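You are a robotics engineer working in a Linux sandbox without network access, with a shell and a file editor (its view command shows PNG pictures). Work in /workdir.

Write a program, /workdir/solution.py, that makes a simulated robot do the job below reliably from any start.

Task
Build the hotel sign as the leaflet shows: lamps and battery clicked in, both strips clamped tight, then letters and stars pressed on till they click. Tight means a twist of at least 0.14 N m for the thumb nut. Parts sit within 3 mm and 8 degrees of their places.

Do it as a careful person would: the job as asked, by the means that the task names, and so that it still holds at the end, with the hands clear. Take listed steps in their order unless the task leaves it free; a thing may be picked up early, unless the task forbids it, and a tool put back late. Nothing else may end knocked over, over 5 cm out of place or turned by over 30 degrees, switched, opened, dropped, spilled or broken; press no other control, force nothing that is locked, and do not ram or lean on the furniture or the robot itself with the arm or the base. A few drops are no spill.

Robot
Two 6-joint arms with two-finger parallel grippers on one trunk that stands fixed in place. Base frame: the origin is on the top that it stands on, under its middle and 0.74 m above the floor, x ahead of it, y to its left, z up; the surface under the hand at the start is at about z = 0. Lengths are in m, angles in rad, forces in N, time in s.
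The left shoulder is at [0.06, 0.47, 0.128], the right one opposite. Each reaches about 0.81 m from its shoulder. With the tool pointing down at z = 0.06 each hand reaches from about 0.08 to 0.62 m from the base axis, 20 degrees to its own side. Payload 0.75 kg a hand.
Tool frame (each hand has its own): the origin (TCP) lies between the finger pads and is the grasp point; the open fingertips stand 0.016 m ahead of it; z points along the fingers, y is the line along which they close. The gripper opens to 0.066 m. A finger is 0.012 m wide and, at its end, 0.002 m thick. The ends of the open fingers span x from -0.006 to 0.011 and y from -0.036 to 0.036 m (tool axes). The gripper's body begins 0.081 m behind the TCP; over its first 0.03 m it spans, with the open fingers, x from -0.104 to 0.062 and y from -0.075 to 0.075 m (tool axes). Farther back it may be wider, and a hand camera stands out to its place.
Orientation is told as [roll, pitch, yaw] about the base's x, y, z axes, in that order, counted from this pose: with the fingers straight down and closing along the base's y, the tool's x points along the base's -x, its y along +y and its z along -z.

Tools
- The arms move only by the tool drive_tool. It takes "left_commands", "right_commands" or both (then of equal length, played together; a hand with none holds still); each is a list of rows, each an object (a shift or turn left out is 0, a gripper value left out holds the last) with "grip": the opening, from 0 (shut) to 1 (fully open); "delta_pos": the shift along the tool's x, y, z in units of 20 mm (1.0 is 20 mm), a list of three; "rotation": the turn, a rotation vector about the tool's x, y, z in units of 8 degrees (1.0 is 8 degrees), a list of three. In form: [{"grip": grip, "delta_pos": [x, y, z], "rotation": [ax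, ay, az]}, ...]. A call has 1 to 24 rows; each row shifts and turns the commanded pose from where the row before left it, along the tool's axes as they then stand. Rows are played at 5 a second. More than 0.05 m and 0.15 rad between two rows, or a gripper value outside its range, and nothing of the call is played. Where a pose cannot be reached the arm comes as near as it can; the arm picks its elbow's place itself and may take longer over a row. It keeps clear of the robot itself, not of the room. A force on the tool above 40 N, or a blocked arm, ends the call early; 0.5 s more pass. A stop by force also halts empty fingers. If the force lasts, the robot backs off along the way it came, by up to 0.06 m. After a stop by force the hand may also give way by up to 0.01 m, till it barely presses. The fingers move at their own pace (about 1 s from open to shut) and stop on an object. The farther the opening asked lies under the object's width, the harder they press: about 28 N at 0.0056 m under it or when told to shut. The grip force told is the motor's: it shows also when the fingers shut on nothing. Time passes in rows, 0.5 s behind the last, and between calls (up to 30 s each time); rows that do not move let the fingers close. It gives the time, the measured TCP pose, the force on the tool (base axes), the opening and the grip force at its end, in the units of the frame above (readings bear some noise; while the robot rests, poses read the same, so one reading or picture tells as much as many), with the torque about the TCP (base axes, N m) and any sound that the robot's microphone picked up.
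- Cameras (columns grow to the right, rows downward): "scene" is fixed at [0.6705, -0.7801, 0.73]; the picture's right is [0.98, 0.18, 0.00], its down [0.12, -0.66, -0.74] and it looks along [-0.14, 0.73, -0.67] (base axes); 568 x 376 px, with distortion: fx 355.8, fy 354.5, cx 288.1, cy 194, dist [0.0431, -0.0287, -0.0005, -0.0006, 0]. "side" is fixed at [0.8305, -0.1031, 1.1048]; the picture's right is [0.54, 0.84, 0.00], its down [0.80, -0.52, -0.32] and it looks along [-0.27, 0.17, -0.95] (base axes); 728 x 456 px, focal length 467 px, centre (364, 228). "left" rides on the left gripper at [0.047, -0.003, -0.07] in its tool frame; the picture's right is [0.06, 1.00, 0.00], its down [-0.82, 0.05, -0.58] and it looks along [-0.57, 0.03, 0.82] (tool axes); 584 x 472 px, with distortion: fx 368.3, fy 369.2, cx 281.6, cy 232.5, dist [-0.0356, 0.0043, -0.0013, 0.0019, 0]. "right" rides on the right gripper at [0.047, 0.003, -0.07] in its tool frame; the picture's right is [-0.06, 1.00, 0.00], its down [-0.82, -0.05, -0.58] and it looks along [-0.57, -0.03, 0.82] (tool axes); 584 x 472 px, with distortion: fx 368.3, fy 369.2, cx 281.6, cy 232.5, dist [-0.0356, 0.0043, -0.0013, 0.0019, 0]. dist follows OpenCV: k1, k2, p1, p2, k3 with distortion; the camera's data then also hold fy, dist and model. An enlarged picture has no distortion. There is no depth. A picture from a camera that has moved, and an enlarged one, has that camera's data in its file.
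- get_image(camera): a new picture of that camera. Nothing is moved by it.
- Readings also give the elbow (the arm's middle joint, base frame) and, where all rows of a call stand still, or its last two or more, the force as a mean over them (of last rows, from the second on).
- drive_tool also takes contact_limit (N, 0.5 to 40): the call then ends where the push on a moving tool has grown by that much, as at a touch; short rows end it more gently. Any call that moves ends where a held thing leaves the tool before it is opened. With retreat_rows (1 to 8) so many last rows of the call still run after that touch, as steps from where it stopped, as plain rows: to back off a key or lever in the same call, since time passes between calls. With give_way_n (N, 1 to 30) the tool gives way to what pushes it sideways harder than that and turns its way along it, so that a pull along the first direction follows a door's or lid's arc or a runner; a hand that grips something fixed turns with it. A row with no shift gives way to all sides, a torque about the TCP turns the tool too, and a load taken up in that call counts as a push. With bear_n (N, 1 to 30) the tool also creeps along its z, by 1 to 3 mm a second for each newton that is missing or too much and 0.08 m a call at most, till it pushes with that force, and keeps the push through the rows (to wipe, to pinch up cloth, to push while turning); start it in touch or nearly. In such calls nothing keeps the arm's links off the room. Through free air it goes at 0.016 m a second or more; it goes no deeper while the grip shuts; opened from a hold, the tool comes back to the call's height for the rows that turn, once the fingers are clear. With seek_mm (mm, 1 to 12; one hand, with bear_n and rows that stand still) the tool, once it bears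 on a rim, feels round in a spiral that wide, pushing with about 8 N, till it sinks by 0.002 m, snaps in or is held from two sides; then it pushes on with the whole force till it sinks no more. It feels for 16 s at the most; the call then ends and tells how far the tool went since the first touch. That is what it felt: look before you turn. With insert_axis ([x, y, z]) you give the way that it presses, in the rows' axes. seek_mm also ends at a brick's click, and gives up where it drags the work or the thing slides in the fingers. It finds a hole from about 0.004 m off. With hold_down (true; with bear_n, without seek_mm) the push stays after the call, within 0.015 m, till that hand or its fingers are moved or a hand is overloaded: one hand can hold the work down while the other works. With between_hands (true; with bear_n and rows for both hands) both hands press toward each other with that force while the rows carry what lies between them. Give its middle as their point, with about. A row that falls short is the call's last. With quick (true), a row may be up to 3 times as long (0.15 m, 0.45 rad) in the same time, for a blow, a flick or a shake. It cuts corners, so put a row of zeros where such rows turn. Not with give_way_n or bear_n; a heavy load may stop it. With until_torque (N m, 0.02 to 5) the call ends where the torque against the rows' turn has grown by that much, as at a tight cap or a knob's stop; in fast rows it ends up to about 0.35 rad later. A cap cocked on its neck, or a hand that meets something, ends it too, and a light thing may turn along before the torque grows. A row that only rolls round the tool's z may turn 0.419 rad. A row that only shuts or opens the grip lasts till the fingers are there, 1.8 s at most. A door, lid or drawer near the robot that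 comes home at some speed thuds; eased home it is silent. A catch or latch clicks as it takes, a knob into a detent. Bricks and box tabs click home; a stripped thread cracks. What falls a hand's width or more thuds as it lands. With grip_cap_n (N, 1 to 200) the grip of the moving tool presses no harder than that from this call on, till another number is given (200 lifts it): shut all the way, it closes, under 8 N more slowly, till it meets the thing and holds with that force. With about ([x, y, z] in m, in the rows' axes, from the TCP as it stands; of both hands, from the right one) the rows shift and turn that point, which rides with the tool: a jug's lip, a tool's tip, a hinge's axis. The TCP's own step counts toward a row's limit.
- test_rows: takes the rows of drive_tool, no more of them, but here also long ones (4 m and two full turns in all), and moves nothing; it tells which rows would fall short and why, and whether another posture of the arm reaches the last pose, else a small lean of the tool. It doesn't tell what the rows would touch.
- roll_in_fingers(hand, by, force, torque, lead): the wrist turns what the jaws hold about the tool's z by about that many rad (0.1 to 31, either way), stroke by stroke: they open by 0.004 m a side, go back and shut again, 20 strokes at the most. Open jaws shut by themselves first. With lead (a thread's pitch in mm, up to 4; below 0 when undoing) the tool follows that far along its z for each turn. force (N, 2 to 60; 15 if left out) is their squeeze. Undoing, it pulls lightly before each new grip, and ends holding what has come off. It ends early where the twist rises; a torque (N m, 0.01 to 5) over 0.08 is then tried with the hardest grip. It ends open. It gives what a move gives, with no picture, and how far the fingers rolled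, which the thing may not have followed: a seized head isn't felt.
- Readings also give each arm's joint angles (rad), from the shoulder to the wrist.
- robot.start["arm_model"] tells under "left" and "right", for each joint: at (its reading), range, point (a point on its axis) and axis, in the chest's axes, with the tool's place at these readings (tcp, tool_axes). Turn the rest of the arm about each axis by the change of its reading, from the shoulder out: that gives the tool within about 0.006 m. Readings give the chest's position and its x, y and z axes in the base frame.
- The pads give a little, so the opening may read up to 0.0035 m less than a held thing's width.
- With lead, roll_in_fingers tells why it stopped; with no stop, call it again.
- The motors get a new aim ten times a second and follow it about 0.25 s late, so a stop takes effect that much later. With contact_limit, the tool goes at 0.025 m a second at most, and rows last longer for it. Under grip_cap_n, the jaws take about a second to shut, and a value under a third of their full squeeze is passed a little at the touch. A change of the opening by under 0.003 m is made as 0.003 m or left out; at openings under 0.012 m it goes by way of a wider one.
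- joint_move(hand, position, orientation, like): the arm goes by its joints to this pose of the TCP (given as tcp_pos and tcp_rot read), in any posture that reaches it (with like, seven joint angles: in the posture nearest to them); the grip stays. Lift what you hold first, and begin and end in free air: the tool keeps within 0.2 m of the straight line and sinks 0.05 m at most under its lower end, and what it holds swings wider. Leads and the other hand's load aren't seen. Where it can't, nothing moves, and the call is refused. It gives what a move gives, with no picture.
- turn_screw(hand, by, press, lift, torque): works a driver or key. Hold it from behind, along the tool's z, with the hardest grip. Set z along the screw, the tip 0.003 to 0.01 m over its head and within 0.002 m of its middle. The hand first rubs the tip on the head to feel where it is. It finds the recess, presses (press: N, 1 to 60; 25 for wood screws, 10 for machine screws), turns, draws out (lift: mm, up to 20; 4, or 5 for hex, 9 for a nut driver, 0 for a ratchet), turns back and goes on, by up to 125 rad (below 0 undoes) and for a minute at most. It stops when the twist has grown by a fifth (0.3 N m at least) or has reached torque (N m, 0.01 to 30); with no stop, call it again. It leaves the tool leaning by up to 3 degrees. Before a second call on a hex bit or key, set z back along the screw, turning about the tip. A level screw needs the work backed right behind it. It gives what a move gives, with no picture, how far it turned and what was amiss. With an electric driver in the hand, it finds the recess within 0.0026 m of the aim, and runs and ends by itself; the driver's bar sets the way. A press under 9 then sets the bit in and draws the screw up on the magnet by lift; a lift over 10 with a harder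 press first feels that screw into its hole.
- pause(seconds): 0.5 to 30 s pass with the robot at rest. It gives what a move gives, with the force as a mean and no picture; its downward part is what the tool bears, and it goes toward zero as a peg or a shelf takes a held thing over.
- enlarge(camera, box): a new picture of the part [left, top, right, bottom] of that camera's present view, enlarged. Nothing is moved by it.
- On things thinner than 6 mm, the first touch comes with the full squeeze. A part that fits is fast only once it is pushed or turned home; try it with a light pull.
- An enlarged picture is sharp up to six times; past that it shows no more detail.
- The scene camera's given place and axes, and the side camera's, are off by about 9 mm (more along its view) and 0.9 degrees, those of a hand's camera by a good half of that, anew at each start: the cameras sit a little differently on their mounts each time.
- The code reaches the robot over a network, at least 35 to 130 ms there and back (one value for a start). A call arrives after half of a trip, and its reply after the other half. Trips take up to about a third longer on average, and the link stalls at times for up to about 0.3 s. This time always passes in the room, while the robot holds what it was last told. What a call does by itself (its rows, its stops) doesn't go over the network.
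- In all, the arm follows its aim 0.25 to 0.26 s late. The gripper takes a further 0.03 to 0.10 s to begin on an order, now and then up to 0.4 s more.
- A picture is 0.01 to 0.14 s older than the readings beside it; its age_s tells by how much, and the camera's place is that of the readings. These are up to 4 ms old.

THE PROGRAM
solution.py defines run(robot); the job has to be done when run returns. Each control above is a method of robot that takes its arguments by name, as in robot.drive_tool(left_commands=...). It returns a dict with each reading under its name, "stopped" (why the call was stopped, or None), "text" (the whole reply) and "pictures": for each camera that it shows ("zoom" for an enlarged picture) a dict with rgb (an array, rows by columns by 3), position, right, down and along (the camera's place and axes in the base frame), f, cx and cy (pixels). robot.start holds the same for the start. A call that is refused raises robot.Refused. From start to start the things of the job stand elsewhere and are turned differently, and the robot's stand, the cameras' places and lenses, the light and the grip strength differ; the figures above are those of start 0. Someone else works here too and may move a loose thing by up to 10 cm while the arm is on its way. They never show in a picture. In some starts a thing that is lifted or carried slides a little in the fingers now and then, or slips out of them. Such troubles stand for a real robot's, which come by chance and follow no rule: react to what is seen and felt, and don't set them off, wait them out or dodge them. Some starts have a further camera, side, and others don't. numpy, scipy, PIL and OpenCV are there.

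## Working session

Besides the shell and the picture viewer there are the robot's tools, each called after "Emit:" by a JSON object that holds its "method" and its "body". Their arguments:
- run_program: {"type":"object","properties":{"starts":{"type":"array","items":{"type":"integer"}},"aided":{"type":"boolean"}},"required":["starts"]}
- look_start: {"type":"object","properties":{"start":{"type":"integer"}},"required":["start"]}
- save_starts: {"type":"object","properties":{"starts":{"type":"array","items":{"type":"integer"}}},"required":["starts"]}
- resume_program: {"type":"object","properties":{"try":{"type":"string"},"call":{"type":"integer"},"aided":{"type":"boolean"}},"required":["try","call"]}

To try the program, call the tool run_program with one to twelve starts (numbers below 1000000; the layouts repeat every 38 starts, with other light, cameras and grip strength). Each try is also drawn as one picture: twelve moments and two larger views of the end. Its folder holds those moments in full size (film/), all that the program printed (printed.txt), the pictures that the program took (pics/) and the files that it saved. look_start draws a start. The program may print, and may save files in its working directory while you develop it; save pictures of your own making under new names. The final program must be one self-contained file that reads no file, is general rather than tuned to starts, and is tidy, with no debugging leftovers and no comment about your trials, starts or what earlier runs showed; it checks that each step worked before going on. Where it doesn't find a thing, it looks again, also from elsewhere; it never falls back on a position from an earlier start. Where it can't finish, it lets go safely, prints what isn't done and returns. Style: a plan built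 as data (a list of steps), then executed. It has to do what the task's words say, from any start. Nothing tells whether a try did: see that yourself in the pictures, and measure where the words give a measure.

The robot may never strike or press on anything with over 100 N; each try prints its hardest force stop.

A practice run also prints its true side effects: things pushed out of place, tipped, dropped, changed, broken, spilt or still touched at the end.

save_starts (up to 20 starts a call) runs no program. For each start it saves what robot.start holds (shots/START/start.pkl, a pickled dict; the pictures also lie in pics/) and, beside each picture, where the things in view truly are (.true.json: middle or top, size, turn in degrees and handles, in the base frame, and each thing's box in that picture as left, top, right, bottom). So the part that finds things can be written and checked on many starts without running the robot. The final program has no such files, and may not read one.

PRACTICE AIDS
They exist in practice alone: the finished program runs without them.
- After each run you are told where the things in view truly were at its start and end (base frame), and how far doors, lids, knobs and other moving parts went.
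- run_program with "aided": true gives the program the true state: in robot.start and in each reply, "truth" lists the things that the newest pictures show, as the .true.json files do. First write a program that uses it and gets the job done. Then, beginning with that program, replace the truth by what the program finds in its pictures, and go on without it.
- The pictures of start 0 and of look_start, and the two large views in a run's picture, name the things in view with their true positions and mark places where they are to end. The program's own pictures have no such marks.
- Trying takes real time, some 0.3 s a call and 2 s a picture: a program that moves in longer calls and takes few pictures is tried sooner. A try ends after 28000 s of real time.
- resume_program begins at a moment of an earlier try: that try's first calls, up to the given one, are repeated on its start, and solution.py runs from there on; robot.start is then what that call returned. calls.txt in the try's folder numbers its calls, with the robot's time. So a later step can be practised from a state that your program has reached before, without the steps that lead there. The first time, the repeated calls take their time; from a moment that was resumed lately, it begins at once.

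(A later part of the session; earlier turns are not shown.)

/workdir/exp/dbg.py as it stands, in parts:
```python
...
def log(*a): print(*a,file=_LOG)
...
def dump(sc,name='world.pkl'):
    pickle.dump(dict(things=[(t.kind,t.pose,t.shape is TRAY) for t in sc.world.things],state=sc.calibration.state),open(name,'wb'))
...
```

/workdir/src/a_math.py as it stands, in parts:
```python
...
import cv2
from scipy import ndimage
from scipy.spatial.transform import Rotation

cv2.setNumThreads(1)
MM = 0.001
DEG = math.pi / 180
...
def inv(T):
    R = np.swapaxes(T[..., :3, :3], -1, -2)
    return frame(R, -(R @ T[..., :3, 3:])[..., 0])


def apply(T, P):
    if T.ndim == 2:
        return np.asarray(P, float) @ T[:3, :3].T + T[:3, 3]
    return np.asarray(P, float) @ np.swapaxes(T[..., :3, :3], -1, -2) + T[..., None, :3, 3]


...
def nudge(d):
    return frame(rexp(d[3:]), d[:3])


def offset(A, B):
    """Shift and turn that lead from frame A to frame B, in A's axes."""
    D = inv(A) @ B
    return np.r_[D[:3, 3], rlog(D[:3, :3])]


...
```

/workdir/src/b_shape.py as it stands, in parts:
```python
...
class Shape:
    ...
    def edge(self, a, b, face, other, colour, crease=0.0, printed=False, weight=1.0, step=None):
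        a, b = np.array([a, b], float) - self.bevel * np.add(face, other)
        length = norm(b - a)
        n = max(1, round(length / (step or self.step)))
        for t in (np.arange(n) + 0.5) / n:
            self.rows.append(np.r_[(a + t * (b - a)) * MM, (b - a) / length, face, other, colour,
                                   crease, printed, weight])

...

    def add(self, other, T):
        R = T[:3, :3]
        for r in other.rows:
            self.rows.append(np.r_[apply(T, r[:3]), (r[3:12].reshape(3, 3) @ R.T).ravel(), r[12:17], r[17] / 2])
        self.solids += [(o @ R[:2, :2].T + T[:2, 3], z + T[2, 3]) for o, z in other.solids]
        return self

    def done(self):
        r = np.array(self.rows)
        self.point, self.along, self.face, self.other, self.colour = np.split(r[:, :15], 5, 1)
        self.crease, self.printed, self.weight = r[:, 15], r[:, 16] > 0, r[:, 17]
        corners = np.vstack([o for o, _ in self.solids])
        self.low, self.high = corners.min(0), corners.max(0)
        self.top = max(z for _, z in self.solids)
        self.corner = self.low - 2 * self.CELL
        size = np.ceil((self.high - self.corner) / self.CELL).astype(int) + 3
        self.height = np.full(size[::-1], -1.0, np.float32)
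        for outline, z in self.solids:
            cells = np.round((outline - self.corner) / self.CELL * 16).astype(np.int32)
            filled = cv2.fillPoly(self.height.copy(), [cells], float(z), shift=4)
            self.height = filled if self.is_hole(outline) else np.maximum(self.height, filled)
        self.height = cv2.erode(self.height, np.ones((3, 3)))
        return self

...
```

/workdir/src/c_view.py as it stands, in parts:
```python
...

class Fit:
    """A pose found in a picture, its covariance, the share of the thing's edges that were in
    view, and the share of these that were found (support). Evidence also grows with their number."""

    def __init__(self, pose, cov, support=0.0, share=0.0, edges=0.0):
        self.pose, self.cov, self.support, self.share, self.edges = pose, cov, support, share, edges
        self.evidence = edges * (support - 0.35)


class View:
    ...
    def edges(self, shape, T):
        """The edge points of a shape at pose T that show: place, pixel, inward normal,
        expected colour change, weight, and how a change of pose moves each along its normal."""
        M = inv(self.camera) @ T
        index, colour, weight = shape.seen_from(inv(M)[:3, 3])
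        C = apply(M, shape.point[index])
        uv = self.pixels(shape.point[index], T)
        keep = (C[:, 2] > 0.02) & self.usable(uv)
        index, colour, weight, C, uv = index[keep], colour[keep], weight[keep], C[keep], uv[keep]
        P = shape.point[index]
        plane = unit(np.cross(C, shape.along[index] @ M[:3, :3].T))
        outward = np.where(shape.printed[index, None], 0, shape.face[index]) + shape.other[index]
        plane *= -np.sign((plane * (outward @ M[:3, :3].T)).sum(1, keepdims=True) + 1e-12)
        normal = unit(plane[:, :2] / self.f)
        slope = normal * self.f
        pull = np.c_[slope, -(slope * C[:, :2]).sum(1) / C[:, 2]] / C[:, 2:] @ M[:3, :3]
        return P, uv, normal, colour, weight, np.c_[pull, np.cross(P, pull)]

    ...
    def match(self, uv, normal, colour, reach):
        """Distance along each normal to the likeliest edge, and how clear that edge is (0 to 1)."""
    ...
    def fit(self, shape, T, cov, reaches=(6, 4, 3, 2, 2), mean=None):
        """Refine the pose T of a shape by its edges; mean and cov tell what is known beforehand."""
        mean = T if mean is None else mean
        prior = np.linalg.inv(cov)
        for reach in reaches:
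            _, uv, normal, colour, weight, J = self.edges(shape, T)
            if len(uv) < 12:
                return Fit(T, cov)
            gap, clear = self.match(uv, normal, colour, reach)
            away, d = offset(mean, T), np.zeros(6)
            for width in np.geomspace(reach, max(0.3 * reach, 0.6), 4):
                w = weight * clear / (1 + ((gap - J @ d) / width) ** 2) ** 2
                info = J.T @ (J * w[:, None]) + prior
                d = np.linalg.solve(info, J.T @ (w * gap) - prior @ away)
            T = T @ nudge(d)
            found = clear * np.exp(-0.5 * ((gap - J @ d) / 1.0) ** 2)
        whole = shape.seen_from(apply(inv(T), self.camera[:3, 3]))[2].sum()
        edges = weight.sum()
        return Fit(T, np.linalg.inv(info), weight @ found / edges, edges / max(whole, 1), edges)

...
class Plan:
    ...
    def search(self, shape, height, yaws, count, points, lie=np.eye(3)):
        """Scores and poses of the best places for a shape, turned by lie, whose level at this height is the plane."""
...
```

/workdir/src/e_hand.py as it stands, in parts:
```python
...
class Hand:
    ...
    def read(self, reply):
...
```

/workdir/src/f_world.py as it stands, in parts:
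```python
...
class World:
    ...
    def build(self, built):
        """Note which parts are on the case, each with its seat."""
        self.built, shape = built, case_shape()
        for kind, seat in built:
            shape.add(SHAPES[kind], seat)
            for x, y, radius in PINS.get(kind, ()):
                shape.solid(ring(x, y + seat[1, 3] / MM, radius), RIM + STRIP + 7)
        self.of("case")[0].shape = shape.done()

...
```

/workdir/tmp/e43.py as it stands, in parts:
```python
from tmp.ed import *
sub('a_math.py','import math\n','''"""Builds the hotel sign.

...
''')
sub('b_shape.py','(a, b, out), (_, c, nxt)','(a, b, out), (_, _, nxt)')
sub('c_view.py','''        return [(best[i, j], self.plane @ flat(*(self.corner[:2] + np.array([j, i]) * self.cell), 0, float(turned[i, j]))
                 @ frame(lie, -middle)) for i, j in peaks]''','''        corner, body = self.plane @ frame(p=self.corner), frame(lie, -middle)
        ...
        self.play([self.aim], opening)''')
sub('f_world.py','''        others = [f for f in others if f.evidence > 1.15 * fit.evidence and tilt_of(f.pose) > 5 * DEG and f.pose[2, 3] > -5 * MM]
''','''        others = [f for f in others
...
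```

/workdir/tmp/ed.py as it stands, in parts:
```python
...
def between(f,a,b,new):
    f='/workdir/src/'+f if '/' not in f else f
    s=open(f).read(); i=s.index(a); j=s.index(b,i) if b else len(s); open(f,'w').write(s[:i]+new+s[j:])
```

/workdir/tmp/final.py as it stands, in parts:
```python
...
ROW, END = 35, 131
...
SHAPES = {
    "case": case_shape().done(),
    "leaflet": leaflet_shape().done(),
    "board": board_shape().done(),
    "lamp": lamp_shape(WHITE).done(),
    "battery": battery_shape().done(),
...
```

View /workdir/tmp/o.png

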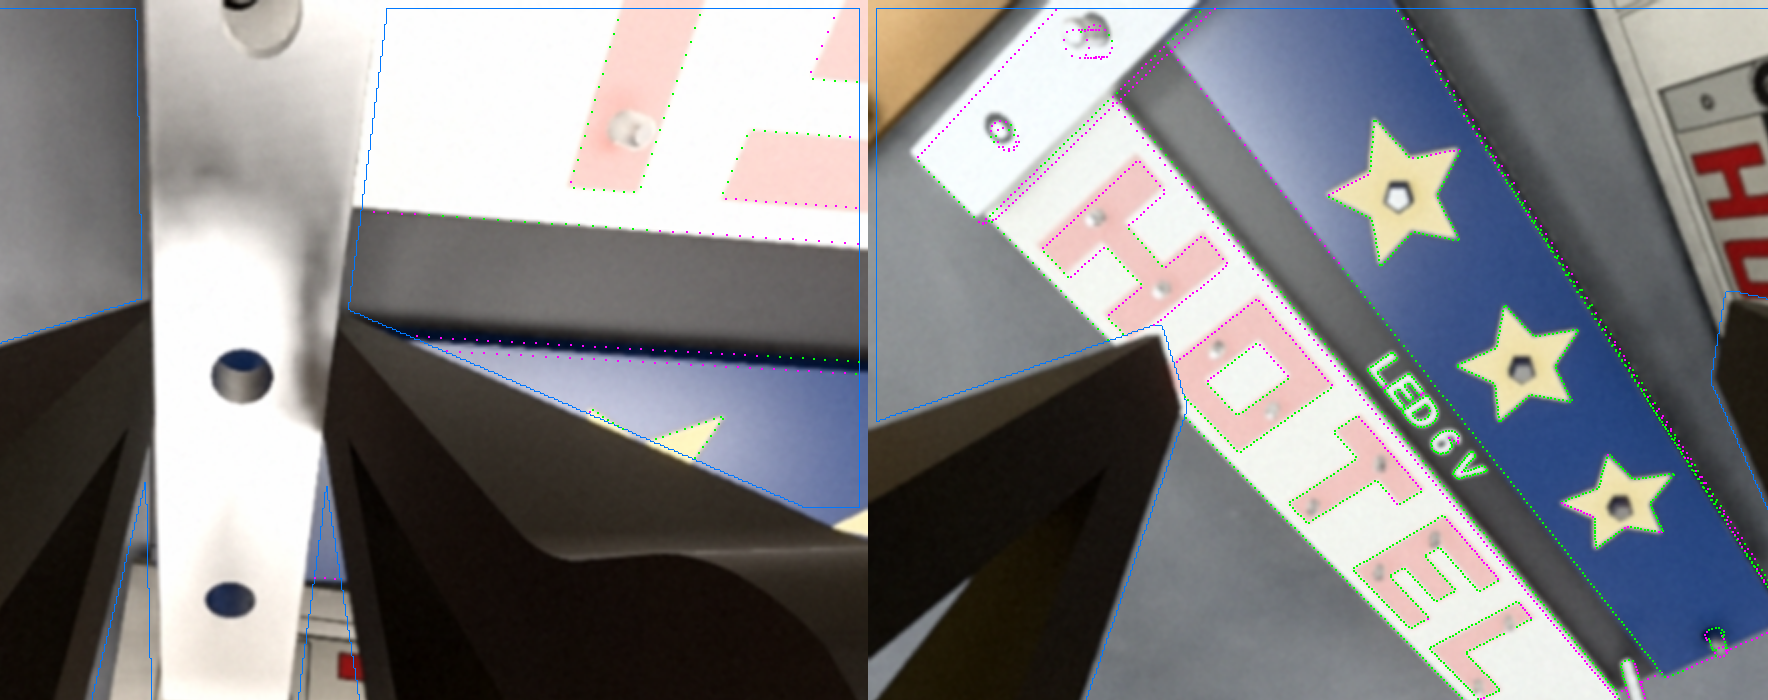

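```bash
cd /workdir && export PYTHONPATH=$PYTHONPATH:. && cp -r src src_v12 && cat > tmp/e44.py <<'E'
from tmp.ed import *
sub('b_shape.py','crease, printed, weight])','crease, printed, weight, 0])')
sub('b_shape.py','''    def add(self, other, T):
        R = T[:3, :3]
        for r in other.rows:
            self.rows.append(np.r_[apply(T, r[:3]), (r[3:12].reshape(3, 3) @ R.T).ravel(), r[12:17], r[17] / 2])
''','''    def add(self, other, T, group):
        """Add another shape at T. What is in group -1 or 1 has some play, together with the rest of that group."""
        R = T[:3, :3]
        for r in other.rows:
            self.rows.append(np.r_[apply(T, r[:3]), (r[3:12].reshape(3, 3) @ R.T).ravel(), r[12:17], r[17] / 2, group])
''')
sub('b_shape.py','self.crease, self.printed, self.weight = r[:, 15], r[:, 16] > 0, r[:, 17]','self.crease, self.printed, self.weight, self.group = r[:, 15], r[:, 16] > 0, r[:, 17], r[:, 18]')
sub('c_view.py','''        """The edge points of a shape at pose T that show: place, pixel,''','''        """The edge points of a shape at pose T that show: group, pixel,''')
sub('c_view.py','return P, uv, normal, colour, weight,','return shape.group[index], uv, normal, colour, weight,')
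between('c_view.py','        prior = np.linalg.inv(cov)\n        for reach in reaches','        whole = shape.seen_from','''        prior, play = np.linalg.inv(block_diag(cov, PLAY, PLAY)), np.zeros(6)
        for reach in reaches:
            group, uv, normal, colour, weight, J = self.edges(shape, T)
            if len(uv) < 12:
                return Fit(T, cov)
            J = np.hstack([J] + [J[:, [0, 1, 5]] * (group == k)[:, None] for k in (-1, 1)])
            gap, clear = self.match(uv + normal * (J[:, 6:] @ play)[:, None], normal, colour, reach)
            away, d = np.r_[offset(mean, T), play], np.zeros(12)
            for width in np.geomspace(reach, max(0.3 * reach, 0.6), 4):
                w = weight * clear / (1 + ((gap - J @ d) / width) ** 2) ** 2
                info = J.T @ (J * w[:, None]) + prior
                d = np.linalg.solve(info, J.T @ (w * gap) - prior @ away)
            T, play = T @ nudge(d[:6]), play + d[6:]
            found = clear * np.exp(-0.5 * (gap - J @ d) ** 2)
''')
sub('c_view.py','return Fit(T, np.linalg.inv(info), weight','return Fit(T, np.linalg.inv(info)[:6, :6], weight')
sub('c_view.py','''class Fit:''','''PLAY = np.diag([0.5 * MM, 0.5 * MM, 0.2 * DEG]) ** 2


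class Fit:''')
sub('a_math.py','from scipy import ndimage\n','from scipy import ndimage\nfrom scipy.linalg import block_diag\n')
sub('f_world.py','shape.add(SHAPES[kind], seat)','shape.add(SHAPES[kind], seat, round(seat[1, 3] / MM / ROW) * (kind not in ("lamp", "battery")))')
E
python3 tmp/e44.py && cat > tmp/stand.py <<'E'
import re,glob,sys,pickle,numpy as np
def vec(s): return np.array([float(x) for x in s.split()])
out=[]
for run in sorted(glob.glob('runs/02[6-9]_start*')+glob.glob('runs/03*_start*')):
    L=open(run+'/log.txt').read().split('\n'); kind=None
    for i,l in enumerate(L):
        if l.startswith('  route'): kind=l.split('route ')[1].split(' [')[0]
        if l.startswith('  sight') and i+1<len(L):
            a,b=L[i-1].split(),L[i+1].split()
            if len(a)>1 and len(b)>1 and a[1] in('sink','bear') and b[1]=='sink':
                up=vec(re.search(r'dq \[(.*?)\]',L[i+1])[1])[1]; dn=vec(re.search(r'dq \[(.*?)\]',L[i-1])[1])[1]
                lag=vec(re.search(r'lag \[(.*?)\]',L[i+1])[1])[1]
                if lag<-25 and (a[1]=='bear' or dn>=0): out.append((run[5:],int(l.split()[-1][1:]),kind,vec(re.search(r'rel \[(.*?)\]',l)[1])))
pickle.dump(out,open('tmp/stand.pkl','wb'))
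from collections import defaultdict
d=defaultdict(list)
for r,n,k,v in out: d[k if len(k)>1 else 'letter',r].append(v[2])
for k in sorted({k for k,_ in d}): print(k,' '.join('%s:%.1f(%d)'%(r.replace('_start','/'),np.median(v),len(v)) for (kk,r),v in d.items() if kk==k))
E
python3 tmp/stand.py
```

```text
battery 028/4:6.0(2) 029/17:6.1(1) 029/22:6.1(1) 030/31:6.1(1) 030/33:5.6(1) 031/66:6.1(1) 031/72:6.3(1)
lamp 028/15:6.6(1) 028/16:7.2(1) 028/4:7.5(2) 028/8:6.4(1) 029/17:7.2(6) 029/18:7.3(1) 030/24:7.2(1) 030/33:6.9(1) 031/51:7.1(1) 031/52:6.6(1) 031/59:7.1(1) 031/66:6.6(1) 031/70:7.2(1)
letter 028/15:6.9(10) 028/16:5.8(3) 028/4:5.8(7) 028/8:6.5(2) 028/9:7.1(3) 029/10:6.3(2) 029/11:5.8(2) 029/12:5.5(2) 029/17:5.8(1) 029/22:6.8(4) 030/23:6.7(2) 030/24:7.1(2) 030/27:6.6(1) 030/33:6.9(1) 031/52:5.2(1) 031/63:6.9(1) 031/66:6.8(3) 031/72:4.0(1)
star 028/15:6.7(2) 028/16:7.5(2) 028/8:7.3(2) 029/12:8.1(2) 029/18:7.9(1) 030/23:6.5(1) 030/24:5.7(5) 030/26:6.8(2) 030/27:8.4(7) 031/52:8.2(1) 031/59:7.4(2)
```

```bash
cd /workdir && ls && wc -l src/*.py && cat mk.sh && cat tmp/e44.py
```

```text
__pycache__
ba.py
ba2.py
ba3.py
ba4.py
dev.py
err1.py
exp
lay.py
lay2.py
mk.sh
mont.py
pics
rect.py
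runs
shots
sl.sh
solution.py
src
src_old
src_v10
src_v11
src_v12
src_v2
src_v3
src_v4
src_v5
src_v6
src_v7
src_v8
src_v9
start0
tmp
   124 src/a_math.py
   133 src/b_shape.py
   241 src/c_view.py
   158 src/d_models.py
   320 src/e_hand.py
   270 src/f_world.py
   207 src/g_scout.py
   407 src/h_plan.py
   501 src/i_build.py
    60 src/j_run.py
  2421 total
#!/bin/bash
cd /workdir; cat src/[a-m]_*.py exp/dbg.py "$@" > solution.py; python3 -m py_compile solution.py
from tmp.ed import *
sub('b_shape.py','crease, printed, weight])','crease, printed, weight, 0])')
sub('b_shape.py','''    def add(self, other, T):
        R = T[:3, :3]
        for r in other.rows:
            self.rows.append(np.r_[apply(T, r[:3]), (r[3:12].reshape(3, 3) @ R.T).ravel(), r[12:17], r[17] / 2])
''','''    def add(self, other, T, group):
        """Add another shape at T. What is in group -1 or 1 has some play, together with the rest of that group."""
        R = T[:3, :3]
        for r in other.rows:
            self.rows.append(np.r_[apply(T, r[:3]), (r[3:12].reshape(3, 3) @ R.T).ravel(), r[12:17], r[17] / 2, group])
''')
sub('b_shape.py','self.crease, self.printed, self.weight = r[:, 15], r[:, 16] > 0, r[:, 17]','self.crease, self.printed, self.weight, self.group = r[:, 15], r[:, 16] > 0, r[:, 17], r[:, 18]')
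sub('c_view.py','''        """The edge points of a shape at pose T that show: place, pixel,''','''        """The edge points of a shape at pose T that show: group, pixel,''')
sub('c_view.py','return P, uv, normal, colour, weight,','return shape.group[index], uv, normal, colour, weight,')
between('c_view.py','        prior = np.linalg.inv(cov)\n        for reach in reaches','        whole = shape.seen_from','''        prior, play = np.linalg.inv(block_diag(cov, PLAY, PLAY)), np.zeros(6)
        for reach in reaches:
            group, uv, normal, colour, weight, J = self.edges(shape, T)
            if len(uv) < 12:
                return Fit(T, cov)
            J = np.hstack([J] + [J[:, [0, 1, 5]] * (group == k)[:, None] for k in (-1, 1)])
            gap, clear = self.match(uv + normal * (J[:, 6:] @ play)[:, None], normal, colour, reach)
            away, d = np.r_[offset(mean, T), play], np.zeros(12)
            for width in np.geomspace(reach, max(0.3 * reach, 0.6), 4):
                w = weight * clear / (1 + ((gap - J @ d) / width) ** 2) ** 2
                info = J.T @ (J * w[:, None]) + prior
                d = np.linalg.solve(info, J.T @ (w * gap) - prior @ away)
            T, play = T @ nudge(d[:6]), play + d[6:]
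            found = clear * np.exp(-0.5 * (gap - J @ d) ** 2)
''')
sub('c_view.py','return Fit(T, np.linalg.inv(info), weight','return Fit(T, np.linalg.inv(info)[:6, :6], weight')
sub('c_view.py','''class Fit:''','''PLAY = np.diag([0.5 * MM, 0.5 * MM, 0.2 * DEG]) ** 2


class Fit:''')
sub('a_math.py','from scipy import ndimage\n','from scipy import ndimage\nfrom scipy.linalg import block_diag\n')
sub('f_world.py','shape.add(SHAPES[kind], seat)','shape.add(SHAPES[kind], seat, round(seat[1, 3] / MM / ROW) * (kind not in ("lamp", "battery")))')
```

```bash
cd /workdir && cat src/a_math.py src/b_shape.py src/c_view.py
```

```text
"""Builds the hotel sign.

Every thing is known as a set of edges, which are fitted to the pictures of the hand cameras. As the joints are
soft and read a little off, a part is set in by looking at it and at its seat in the same picture. The plan, at the
end of this file, is a list of steps; a step that meets trouble is tried again after a fresh look round.
"""
import math
from collections import Counter, namedtuple
from functools import partial

import numpy as np
import cv2
from scipy import ndimage
from scipy.linalg import block_diag
from scipy.spatial.transform import Rotation

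cv2.setNumThreads(1)

MM = 0.001
DEG = math.pi / 180
TURN = 2 * math.pi
UP = np.array([0.0, 0.0, 1.0])
DOWN = np.diag([-1.0, 1.0, -1.0])


# ---------------------------------------------------------------- frames

def about(axis, angle):
    R, i, j = np.zeros(np.shape(angle) + (3, 3)), (axis + 1) % 3, (axis + 2) % 3
    c, s = np.cos(angle), np.sin(angle)
    R[..., axis, axis], R[..., i, i], R[..., j, j], R[..., j, i], R[..., i, j] = 1, c, c, s, -s
    return R


rx, ry, rz = (partial(about, axis) for axis in range(3))


def rexp(v):
    return cv2.Rodrigues(np.array(v, float))[0]


def rlog(R):
    return Rotation.from_matrix(R).as_rotvec()


def stack(*parts):
    return np.stack(np.broadcast_arrays(*parts), -1)


def every(*values):
    """All combinations of these values, as one flat array for each."""
    return [a.ravel() for a in np.meshgrid(*values, indexing="ij")]


def frame(R=np.eye(3), p=(0, 0, 0)):
    T = np.zeros(np.broadcast_shapes(R.shape[:-2], np.shape(p)[:-1]) + (4, 4))
    T[..., :3, :3], T[..., :3, 3], T[..., 3, 3] = R, p, 1
    return T


def flat(x, y, z=0.0, yaw=0.0):
    return frame(rz(yaw), stack(x, y, z))


def inv(T):
    R = np.swapaxes(T[..., :3, :3], -1, -2)
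    return frame(R, -(R @ T[..., :3, 3:])[..., 0])


def apply(T, P):
    if T.ndim == 2:
        return np.asarray(P, float) @ T[:3, :3].T + T[:3, 3]
    return np.asarray(P, float) @ np.swapaxes(T[..., :3, :3], -1, -2) + T[..., None, :3, 3]


def shifted(T, d):
    return frame(T[..., :3, :3], T[..., :3, 3] + d)


def nudge(d):
    return frame(rexp(d[3:]), d[:3])


def offset(A, B):
    """Shift and turn that lead from frame A to frame B, in A's axes."""
    D = inv(A) @ B
    return np.r_[D[:3, 3], rlog(D[:3, :3])]


def norm(v):
    return float(np.linalg.norm(v))


def unit(v):
    return v / np.maximum(np.linalg.norm(v, axis=-1, keepdims=True), 1e-12)


def wrap(a, period=TURN):
    return (a + period / 2) % period - period / 2


def yaw_of(T):
    return math.atan2(T[1, 0] - T[0, 1], T[0, 0] + T[1, 1])


def tilt_of(T):
    return math.acos(np.clip(T[2, 2], -1, 1))


def spread(shift, turn):
    """Covariance of a pose from its shifts in mm and its turns in degrees."""
    return np.diag(np.r_[np.ones(3) * shift * MM, np.ones(3) * turn * DEG] ** 2)


def skew(v):
    return np.array([[0, -v[2], v[1]], [v[2], 0, -v[0]], [-v[1], v[0], 0]])


def carry(cov, T):
    """Covariance of a frame that is fixed at T in the frame whose covariance is cov."""
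    Rt = T[:3, :3].T
    J = np.block([[Rt, -Rt @ skew(T[:3, 3])], [np.zeros((3, 3)), Rt]])
    return J @ cov @ J.T


# ---------------------------------------------------------------- shapes

# How the colour changes from outside an edge to inside it; ANY takes every change.
ANY = (0, 0, 0)
DARK = (-0.45, -0.45, -0.45)
LIGHT = (0.45, 0.45, 0.45)
RED = (0.8, -0.9, 0)
PINK = (0.6, -1.2, -0.6)
WHITE = (-0.15, 0.2, 0.9)
YELLOW = (0.5, 0.4, -1.1)
ORANGE = (0.4, -0.3, -0.8)
BLUE = (-0.8, -0.2, 0.8)


def box(x0, x1, y0, y1, radius=0.0):
    corners = np.array([(x1, y0), (x1, y1), (x0, y1), (x0, y0)], float)
    if not radius:
        return corners
    inward = np.array([(-1, 1), (-1, -1), (1, -1), (1, 1)]) * radius
    angles = [np.linspace(k - 1, k, 4) * math.pi / 2 for k in range(4)]
    return np.vstack([c + i + radius * np.c_[np.cos(a), np.sin(a)]
                      for c, i, a in zip(corners, inward, angles)])


def ring(x, y, radius, n=12, inner=None, phase=math.pi / 2):
    a = phase + np.arange(n) * 2 * math.pi / n
    r = np.where(np.arange(n) % 2, inner or radius, radius)
    return np.c_[x + r * np.cos(a), y + r * np.sin(a)]


def disc(radius):
    return cv2.getStructuringElement(cv2.MORPH_ELLIPSE, (2 * radius + 1,) * 2)


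class Shape:
    """The edges of a thing made of upright prisms and flat prints. It is drawn in mm,
    with outlines running counter-clockwise and holes clockwise."""

    CELL = 0.5 * MM

    def __init__(self, step=1.5, bevel=0.0):
        self.step, self.bevel, self.rows, self.solids = step, bevel, [], []

    def edge(self, a, b, face, other, colour, crease=0.0, printed=False, weight=1.0, step=None):
        a, b = np.array([a, b], float) - self.bevel * np.add(face, other)
        length = norm(b - a)
        n = max(1, round(length / (step or self.step)))
        for t in (np.arange(n) + 0.5) / n:
            self.rows.append(np.r_[(a + t * (b - a)) * MM, (b - a) / length, face, other, colour,
                                   crease, printed, weight, 0])

    @staticmethod
    def sides(outline):
        for a, b in zip(outline, np.roll(outline, -1, 0)):
            yield a, b, unit(np.array([b[1] - a[1], a[0] - b[0], 0.0]))

    def mark(self, outline, z, colour, weight=1.0, step=None):
        for a, b, out in self.sides(np.array(outline, float)):
            self.edge((*a, z), (*b, z), UP, out, colour, printed=True, weight=weight, step=step)
        return self

    def sockets(self, places):
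        """Add the round holes of the underside."""
        for x, y, radius in places:
            for a, b, out in self.sides(ring(x, y, radius)):
                self.edge((*a, 0), (*b, 0), -UP, out, DARK, printed=True, step=0.8)
        return self

    def prism(self, outline, z0, z1, colour, crease=0.5, foot=1.0, weight=1.0, step=None):
        outline = np.array(outline, float)
        sides = list(self.sides(outline))
        for (a, b, out), (_, _, nxt) in zip(sides, sides[1:] + sides[:1]):
            self.edge((*a, z1), (*b, z1), UP, out, colour, crease, weight=weight, step=step)
            if foot:
                self.edge((*a, z0), (*b, z0), -UP, out, colour, crease, weight=weight * foot, step=step)
            if np.cross(out, nxt)[2] > 0:
                sharp = 0.6 * crease * (out @ nxt < 0.5)
                self.edge((*b, z0), (*b, z1), out, nxt, colour, sharp, weight=weight, step=step)
        return self.solid(outline, z0 if self.is_hole(outline) else z1)

    @staticmethod
    def is_hole(outline):
        return cv2.contourArea(outline.astype(np.float32), oriented=True) < 0

    def solid(self, outline, z):
        self.solids.append((np.array(outline, float) * MM, z * MM))
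        return self

    def add(self, other, T, group):
        """Add another shape at T. What is in group -1 or 1 has some play, together with the rest of that group."""
        R = T[:3, :3]
        for r in other.rows:
            self.rows.append(np.r_[apply(T, r[:3]), (r[3:12].reshape(3, 3) @ R.T).ravel(), r[12:17], r[17] / 2, group])
        self.solids += [(o @ R[:2, :2].T + T[:2, 3], z + T[2, 3]) for o, z in other.solids]
        return self

    def done(self):
        r = np.array(self.rows)
        self.point, self.along, self.face, self.other, self.colour = np.split(r[:, :15], 5, 1)
        self.crease, self.printed, self.weight, self.group = r[:, 15], r[:, 16] > 0, r[:, 17], r[:, 18]
        corners = np.vstack([o for o, _ in self.solids])
        self.low, self.high = corners.min(0), corners.max(0)
        self.top = max(z for _, z in self.solids)
        self.corner = self.low - 2 * self.CELL
        size = np.ceil((self.high - self.corner) / self.CELL).astype(int) + 3
        self.height = np.full(size[::-1], -1.0, np.float32)
        for outline, z in self.solids:
            cells = np.round((outline - self.corner) / self.CELL * 16).astype(np.int32)
            filled = cv2.fillPoly(self.height.copy(), [cells], float(z), shift=4)
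            self.height = filled if self.is_hole(outline) else np.maximum(self.height, filled)
        self.height = cv2.erode(self.height, np.ones((3, 3)))
        return self

    def height_at(self, P):
        ij = np.round((P[..., :2] - self.corner) / self.CELL).astype(int)
        ij = np.clip(ij, 0, np.array(self.height.shape[::-1]) - 1)
        return self.height[ij[..., 1], ij[..., 0]]

    def seen_from(self, eye):
        """Indices, expected colour changes and weights of the edge points that an eye sees."""
        ray = unit(eye - self.point)
        a, b = (ray * self.face).sum(1), (ray * self.other).sum(1)
        outline = ((a > 0) != (b > 0)) | self.printed
        weight = self.weight * np.where(outline, 1.0, self.crease * (a > 0.03) * (b > 0.03))
        weight[self.printed & (a < 0.1)] = 0
        index = np.flatnonzero(weight > 0)
        ray, start = ray[index], self.point[index] + 0.2 * MM * (self.face + self.other)[index]
        length = np.abs(self.top * (ray[:, 2] > 0) - start[:, 2]) / np.maximum(np.abs(ray[:, 2]), 0.2)
        path = start[:, None] + ray[:, None] * (length[:, None] * np.linspace(0.03, 1, 24) ** 1.3)[..., None]
        index = index[((self.height_at(path) < path[..., 2] + 0.3 * MM) | (path[..., 2] < 0.3 * MM)).all(1)]
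        return index, self.colour[index] * outline[index, None], weight[index]


# ---------------------------------------------------------------- pictures

PLAY = np.diag([0.5 * MM, 0.5 * MM, 0.2 * DEG]) ** 2


class Fit:
    """A pose found in a picture, its covariance, the share of the thing's edges that were in
    view, and the share of these that were found (support). Evidence also grows with their number."""

    def __init__(self, pose, cov, support=0.0, share=0.0, edges=0.0):
        self.pose, self.cov, self.support, self.share, self.edges = pose, cov, support, share, edges
        self.evidence = edges * (support - 0.35)


class View:
    """A picture without distortion, its camera's frame, and a mask of what may be used."""

    def __init__(self, picture, camera=None):
        rgb = np.ascontiguousarray(picture["rgb"])
        self.f = np.array([picture["f"], picture.get("fy", picture["f"])])
        self.c = np.array([picture["cx"], picture["cy"]])
        self.size = np.array(rgb.shape[1::-1])
        self.free = np.ones(rgb.shape[:2], np.uint8)
        if np.any(picture.get("dist", 0)):
            K = np.array([[self.f[0], 0, self.c[0]], [0, self.f[1], self.c[1]], [0, 0, 1]])
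            maps = cv2.initUndistortRectifyMap(K, np.array(picture["dist"], float), None, K,
                                               tuple(self.size), cv2.CV_32FC1)
            rgb = cv2.remap(rgb, *maps, cv2.INTER_CUBIC, borderMode=cv2.BORDER_REPLICATE)
            self.free = cv2.remap(self.free, *maps, cv2.INTER_NEAREST)
        self.free = cv2.erode(self.free, np.ones((5, 5)), borderValue=0)
        self.rgb = cv2.GaussianBlur(rgb.astype(np.float32), (0, 0), 0.7)
        self.camera, self.plans, self.seeming = self.told(picture) if camera is None else camera, {}, []

    @staticmethod
    def told(picture):
        u, _, v = np.linalg.svd(np.c_[picture["right"], picture["down"], picture["along"]])
        return frame(u @ v, picture["position"])

    def pixels(self, P, T=np.eye(4)):
        C = apply(inv(self.camera) @ T, P)
        return C[..., :2] / np.maximum(C[..., 2:], 0.004) * self.f + self.c

    def plan(self, z, area, cell):
        if (z, cell) not in self.plans:
            self.plans[z, cell] = Plan(self, flat(0, 0, z), area, cell)
        return self.plans[z, cell]

    def looks_down_on(self, point):
        return unit(point - self.camera[:3, 3])[2] < -0.55

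    def sample(self, uv, image=None):
        image = self.rgb if image is None else image
        uv = np.asarray(uv, np.float32)
        out = cv2.remap(image, uv.reshape(len(uv), -1, 2), None, cv2.INTER_LINEAR, borderMode=cv2.BORDER_REPLICATE)
        return out.reshape(uv.shape[:-1] + image.shape[2:])

    def hide(self, hull):
        cv2.fillConvexPoly(self.free, np.round(hull).astype(np.int32), 0)
        cv2.polylines(self.free, [np.round(hull).astype(np.int32)], True, 0, 7)

    def usable(self, uv):
        ij = np.clip(np.round(uv).astype(int), 0, self.size - 1)
        return self.free[ij[..., 1], ij[..., 0]] > 0

    def edges(self, shape, T):
        """The edge points of a shape at pose T that show: group, pixel, inward normal,
        expected colour change, weight, and how a change of pose moves each along its normal."""
        M = inv(self.camera) @ T
        index, colour, weight = shape.seen_from(inv(M)[:3, 3])
        C = apply(M, shape.point[index])
        uv = self.pixels(shape.point[index], T)
        keep = (C[:, 2] > 0.02) & self.usable(uv)
        index, colour, weight, C, uv = index[keep], colour[keep], weight[keep], C[keep], uv[keep]
        P = shape.point[index]
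        plane = unit(np.cross(C, shape.along[index] @ M[:3, :3].T))
        outward = np.where(shape.printed[index, None], 0, shape.face[index]) + shape.other[index]
        plane *= -np.sign((plane * (outward @ M[:3, :3].T)).sum(1, keepdims=True) + 1e-12)
        normal = unit(plane[:, :2] / self.f)
        slope = normal * self.f
        pull = np.c_[slope, -(slope * C[:, :2]).sum(1) / C[:, 2]] / C[:, 2:] @ M[:3, :3]
        return shape.group[index], uv, normal, colour, weight, np.c_[pull, np.cross(P, pull)]

    def response(self, uv, normal, colour, reach):
        """Strength of the expected edge at whole pixels up to reach along each normal."""
        steps = np.arange(-reach - 1, reach + 2)[None, :, None] * normal[:, None] + uv[:, None]
        aside = normal[:, None, ::-1] * [1, -1]
        profile = sum(self.sample(steps + k * aside) for k in (-1.2, 0, 1.2)) / 3
        change = (profile[:, 2:] - profile[:, :-2]) / 2
        signed = (change * colour[:, None]).sum(2)
        strength = np.where(colour.any(1)[:, None], signed, 0.75 * np.linalg.norm(change, axis=2))
        return np.maximum(strength, 0) * self.usable(steps[:, 1:-1])

    def match(self, uv, normal, colour, reach):
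        """Distance along each normal to the likeliest edge, and how clear that edge is (0 to 1)."""
        r = self.response(uv, normal, colour, math.ceil(reach) + 1)
        left, mid, right = r[:, :-2], r[:, 1:-1], r[:, 2:]
        where = np.arange(mid.shape[1]) - mid.shape[1] // 2
        where = where + np.clip(0.5 * (right - left) / np.maximum(2 * mid - left - right, 1e-6), -0.5, 0.5)
        merit = (mid >= left) * (mid >= right) * np.sqrt(mid) * np.exp(-0.9 * (where / reach) ** 2)
        best = (np.arange(len(r)), merit.argmax(1))
        return where[best], np.clip((mid[best] - 1.5) / 6, 0, 1) * (merit[best] > 0)

    def fit(self, shape, T, cov, reaches=(6, 4, 3, 2, 2), mean=None):
        """Refine the pose T of a shape by its edges; mean and cov tell what is known beforehand."""
        mean = T if mean is None else mean
        prior, play = np.linalg.inv(block_diag(cov, PLAY, PLAY)), np.zeros(6)
        for reach in reaches:
            group, uv, normal, colour, weight, J = self.edges(shape, T)
            if len(uv) < 12:
                return Fit(T, cov)
            J = np.hstack([J] + [J[:, [0, 1, 5]] * (group == k)[:, None] for k in (-1, 1)])
            gap, clear = self.match(uv + normal * (J[:, 6:] @ play)[:, None], normal, colour, reach)
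            away, d = np.r_[offset(mean, T), play], np.zeros(12)
            for width in np.geomspace(reach, max(0.3 * reach, 0.6), 4):
                w = weight * clear / (1 + ((gap - J @ d) / width) ** 2) ** 2
                info = J.T @ (J * w[:, None]) + prior
                d = np.linalg.solve(info, J.T @ (w * gap) - prior @ away)
            T, play = T @ nudge(d[:6]), play + d[6:]
            found = clear * np.exp(-0.5 * (gap - J @ d) ** 2)
        whole = shape.seen_from(apply(inv(T), self.camera[:3, 3]))[2].sum()
        edges = weight.sum()
        return Fit(T, np.linalg.inv(info)[:6, :6], weight @ found / edges, edges / max(whole, 1), edges)

    def slide(self, shape, T, cov, tries=3000, keep=1):
        """The poses among many drawn from cov whose edges agree best with the picture."""
        _, uv, normal, colour, weight, J = self.edges(shape, T)
        if len(uv) < 12:
            return [T]
        pick = np.linspace(0, len(uv) - 1, min(len(uv), 400)).astype(int)
        uv, normal, colour, weight, J = uv[pick], normal[pick], colour[pick], weight[pick], J[pick]
        root = np.linalg.cholesky(cov)
        moves = (J @ root).astype(np.float32)
        scale = float(np.median(np.linalg.norm(moves, axis=1)))
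        reach = int(np.clip(3.5 * scale, 6, 70))
        table = np.minimum(self.response(uv, normal, colour, reach), 14) * weight[:, None]
        table = np.pad(table, ((0, 0), (1, 1))).astype(np.float32)
        rows, chance = np.arange(len(uv)) * table.shape[1], np.random.default_rng(1)
        pool, size = np.zeros((1, 6), np.float32), 1.2
        while True:
            blur = max(0.8, 0.22 * size * scale)
            soft = cv2.GaussianBlur(table, (2 * int(3 * blur) + 1, 1), blur) * math.sqrt(blur)
            drawn = pool[chance.integers(len(pool), size=tries)] + size * chance.standard_normal((tries, 6), np.float32)
            drawn = np.vstack([pool, drawn])
            cells = np.clip(np.rint(drawn @ moves.T).astype(np.int32) + reach + 1, 0, 2 * reach + 2)
            score = soft.ravel()[cells + rows].mean(1) - 0.01 * (drawn ** 2).sum(1)
            order, chosen = np.argsort(-score)[:300], []
            for k in order:
                if all(np.abs(moves @ (drawn[k] - c)).max() > 2 * blur + 1 for c in chosen):
                    chosen.append(drawn[k])
                    if len(chosen) == 8:
                        break
            pool, size, tries = np.array(chosen), size * 0.4, 1500
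            if blur <= 0.8:
                return [T @ nudge(root @ c) for c in pool[:keep]]

    def track(self, shape, T, cov, keep=3):
        """The best fit of a shape that is known to lie within cov of the pose T."""
        fits = [self.fit(shape, start, cov, (4, 3, 2, 2), T) for start in self.slide(shape, T, cov, keep=keep)]
        fits.append(self.fit(shape, T, cov))
        prior, most = np.linalg.inv(cov), max(1, *(fit.edges for fit in fits))

        def merit(fit):
            away = offset(T, fit.pose)
            return fit.evidence / most - 0.003 * away @ prior @ away

        if shape.high[0] > 0.1:
            best = max(fits, key=merit).pose
            fits += [self.fit(shape, best @ flat(x * MM, 0), cov, (3, 2, 2), T) for x in (-3, 3)]
        return max(fits, key=merit)


class Plan:
    """A picture as seen square onto a plane, for finding outlines that lie in or near that plane."""

    LEVELS, PAD = 5, 60

    def __init__(self, view, plane, area, cell):
        coarse = stack(*every(np.arange(area[0], area[1], 0.01), np.arange(area[2], area[3], 0.01)), 0.0)
        seen = coarse[view.usable(view.pixels(coarse, plane))]
        self.plane, self.cell, self.maps, self.empty = plane, cell, {}, len(seen) < 20
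        if not self.empty:
            self.corner = seen.min(0) - (0.01, 0.01, 0)
            xs, ys = (np.arange(self.corner[k], seen[:, k].max() + 0.01, cell) for k in (0, 1))
            uv = view.pixels(stack(xs[None], ys[:, None], 0.0), plane)
            seen = view.usable(uv)
            size = np.median(np.linalg.norm(np.diff(uv, axis=0), axis=2)[seen[1:]])
            image = view.sample(uv, cv2.GaussianBlur(view.rgb, (0, 0), 0.35 * size))
            inner = cv2.erode(seen.astype(np.float32), np.ones((3, 3)))[..., None]
            self.slopes = [cv2.Sobel(image, cv2.CV_32F, 1 - k, k, scale=0.125) * inner for k in (0, 1)]

    def strengths(self, colour):
        """How clear an edge is near each cell, for 24 directions of its inward normal."""
        if colour not in self.maps:
            self.maps[colour] = []
            if any(colour):
                gx, gy = (cv2.transform(g, np.float32([colour])) for g in self.slopes)
            else:
                xx, xy, yy = (0.56 * (self.slopes[i] * self.slopes[j]).sum(2) for i, j in ((0, 0), (0, 1), (1, 1)))
            for angle in np.arange(24) * TURN / 24:
                c, s = math.cos(angle), math.sin(angle)
                if any(colour):
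                    across, along = c * gx + s * gy, np.abs(c * gy - s * gx)
                else:
                    square = c * c * xx + 2 * c * s * xy + s * s * yy
                    across, along = np.sqrt(np.abs(square)), np.sqrt(np.abs(xx + yy - square))
                clear = np.sqrt(np.clip((across - 1.2 * along - 2) / 20, 0, 1))
                clear = cv2.convertScaleAbs(clear + cv2.dilate(clear, np.ones((3, 3))), alpha=self.LEVELS / 2)
                self.maps[colour].append(np.pad(clear, self.PAD))
        return self.maps[colour]

    def search(self, shape, height, yaws, count, points, lie=np.eye(3)):
        """Scores and poses of the best places for a shape, turned by lie, whose level at this height is the plane."""
        if self.empty:
            return []
        P, face, other = shape.point @ lie.T, shape.face @ lie.T, shape.other @ lie.T
        across = np.cross(shape.along @ lie.T, UP)
        across *= -np.sign((across * (other + face * ~shape.printed[:, None])).sum(1, keepdims=True))
        shows = (face[:, 2] > 0.1) ^ ((other[:, 2] > 0.1) & ~shape.printed)
        total = np.cumsum(shape.weight * shows * np.linalg.norm(across, axis=1))
        index = np.searchsorted(total, (np.arange(points) + 0.5) / points * total[-1])
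        size, whole = self.slopes[0].shape[:2], points * self.LEVELS
        self.maps = {colour: self.strengths(colour) for colour in set(map(tuple, shape.colour[index]))}
        maps = [self.maps[tuple(colour)] for colour in shape.colour[index]]
        middle = np.r_[(P.min(0) + P.max(0))[:2] / 2, height]
        best, turned = np.zeros(size, np.min_scalar_type(whole)), np.zeros(size, np.float32)
        for yaw in yaws:
            cells = np.rint((P[index] - middle) @ rz(yaw).T / self.cell).astype(int)
            inward = across[index] @ rz(yaw).T
            sectors = np.rint(np.arctan2(inward[:, 1], inward[:, 0]) / TURN * 24).astype(int) % 24
            score = np.zeros_like(best)
            for (j, i, _), sector, strength in zip(cells.clip(-self.PAD, self.PAD) + self.PAD, sectors, maps):
                score += strength[sector][i:i + size[0], j:j + size[1]]
            turned[score > best] = yaw
            best = np.maximum(best, score)
        best = cv2.GaussianBlur(best.astype(np.float32), (3, 3), 0.4) / whole
        peaks = np.argwhere(best >= np.maximum(cv2.dilate(best, np.ones((9, 9))), 0.1))
        peaks = sorted(map(tuple, peaks), key=lambda k: -best[k])[:count]
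        corner, body = self.plane @ frame(p=self.corner), frame(lie, -middle)
        return [(best[i, j], corner @ flat(j * self.cell, i * self.cell, 0, float(turned[i, j])) @ body)
                for i, j in peaks]
```

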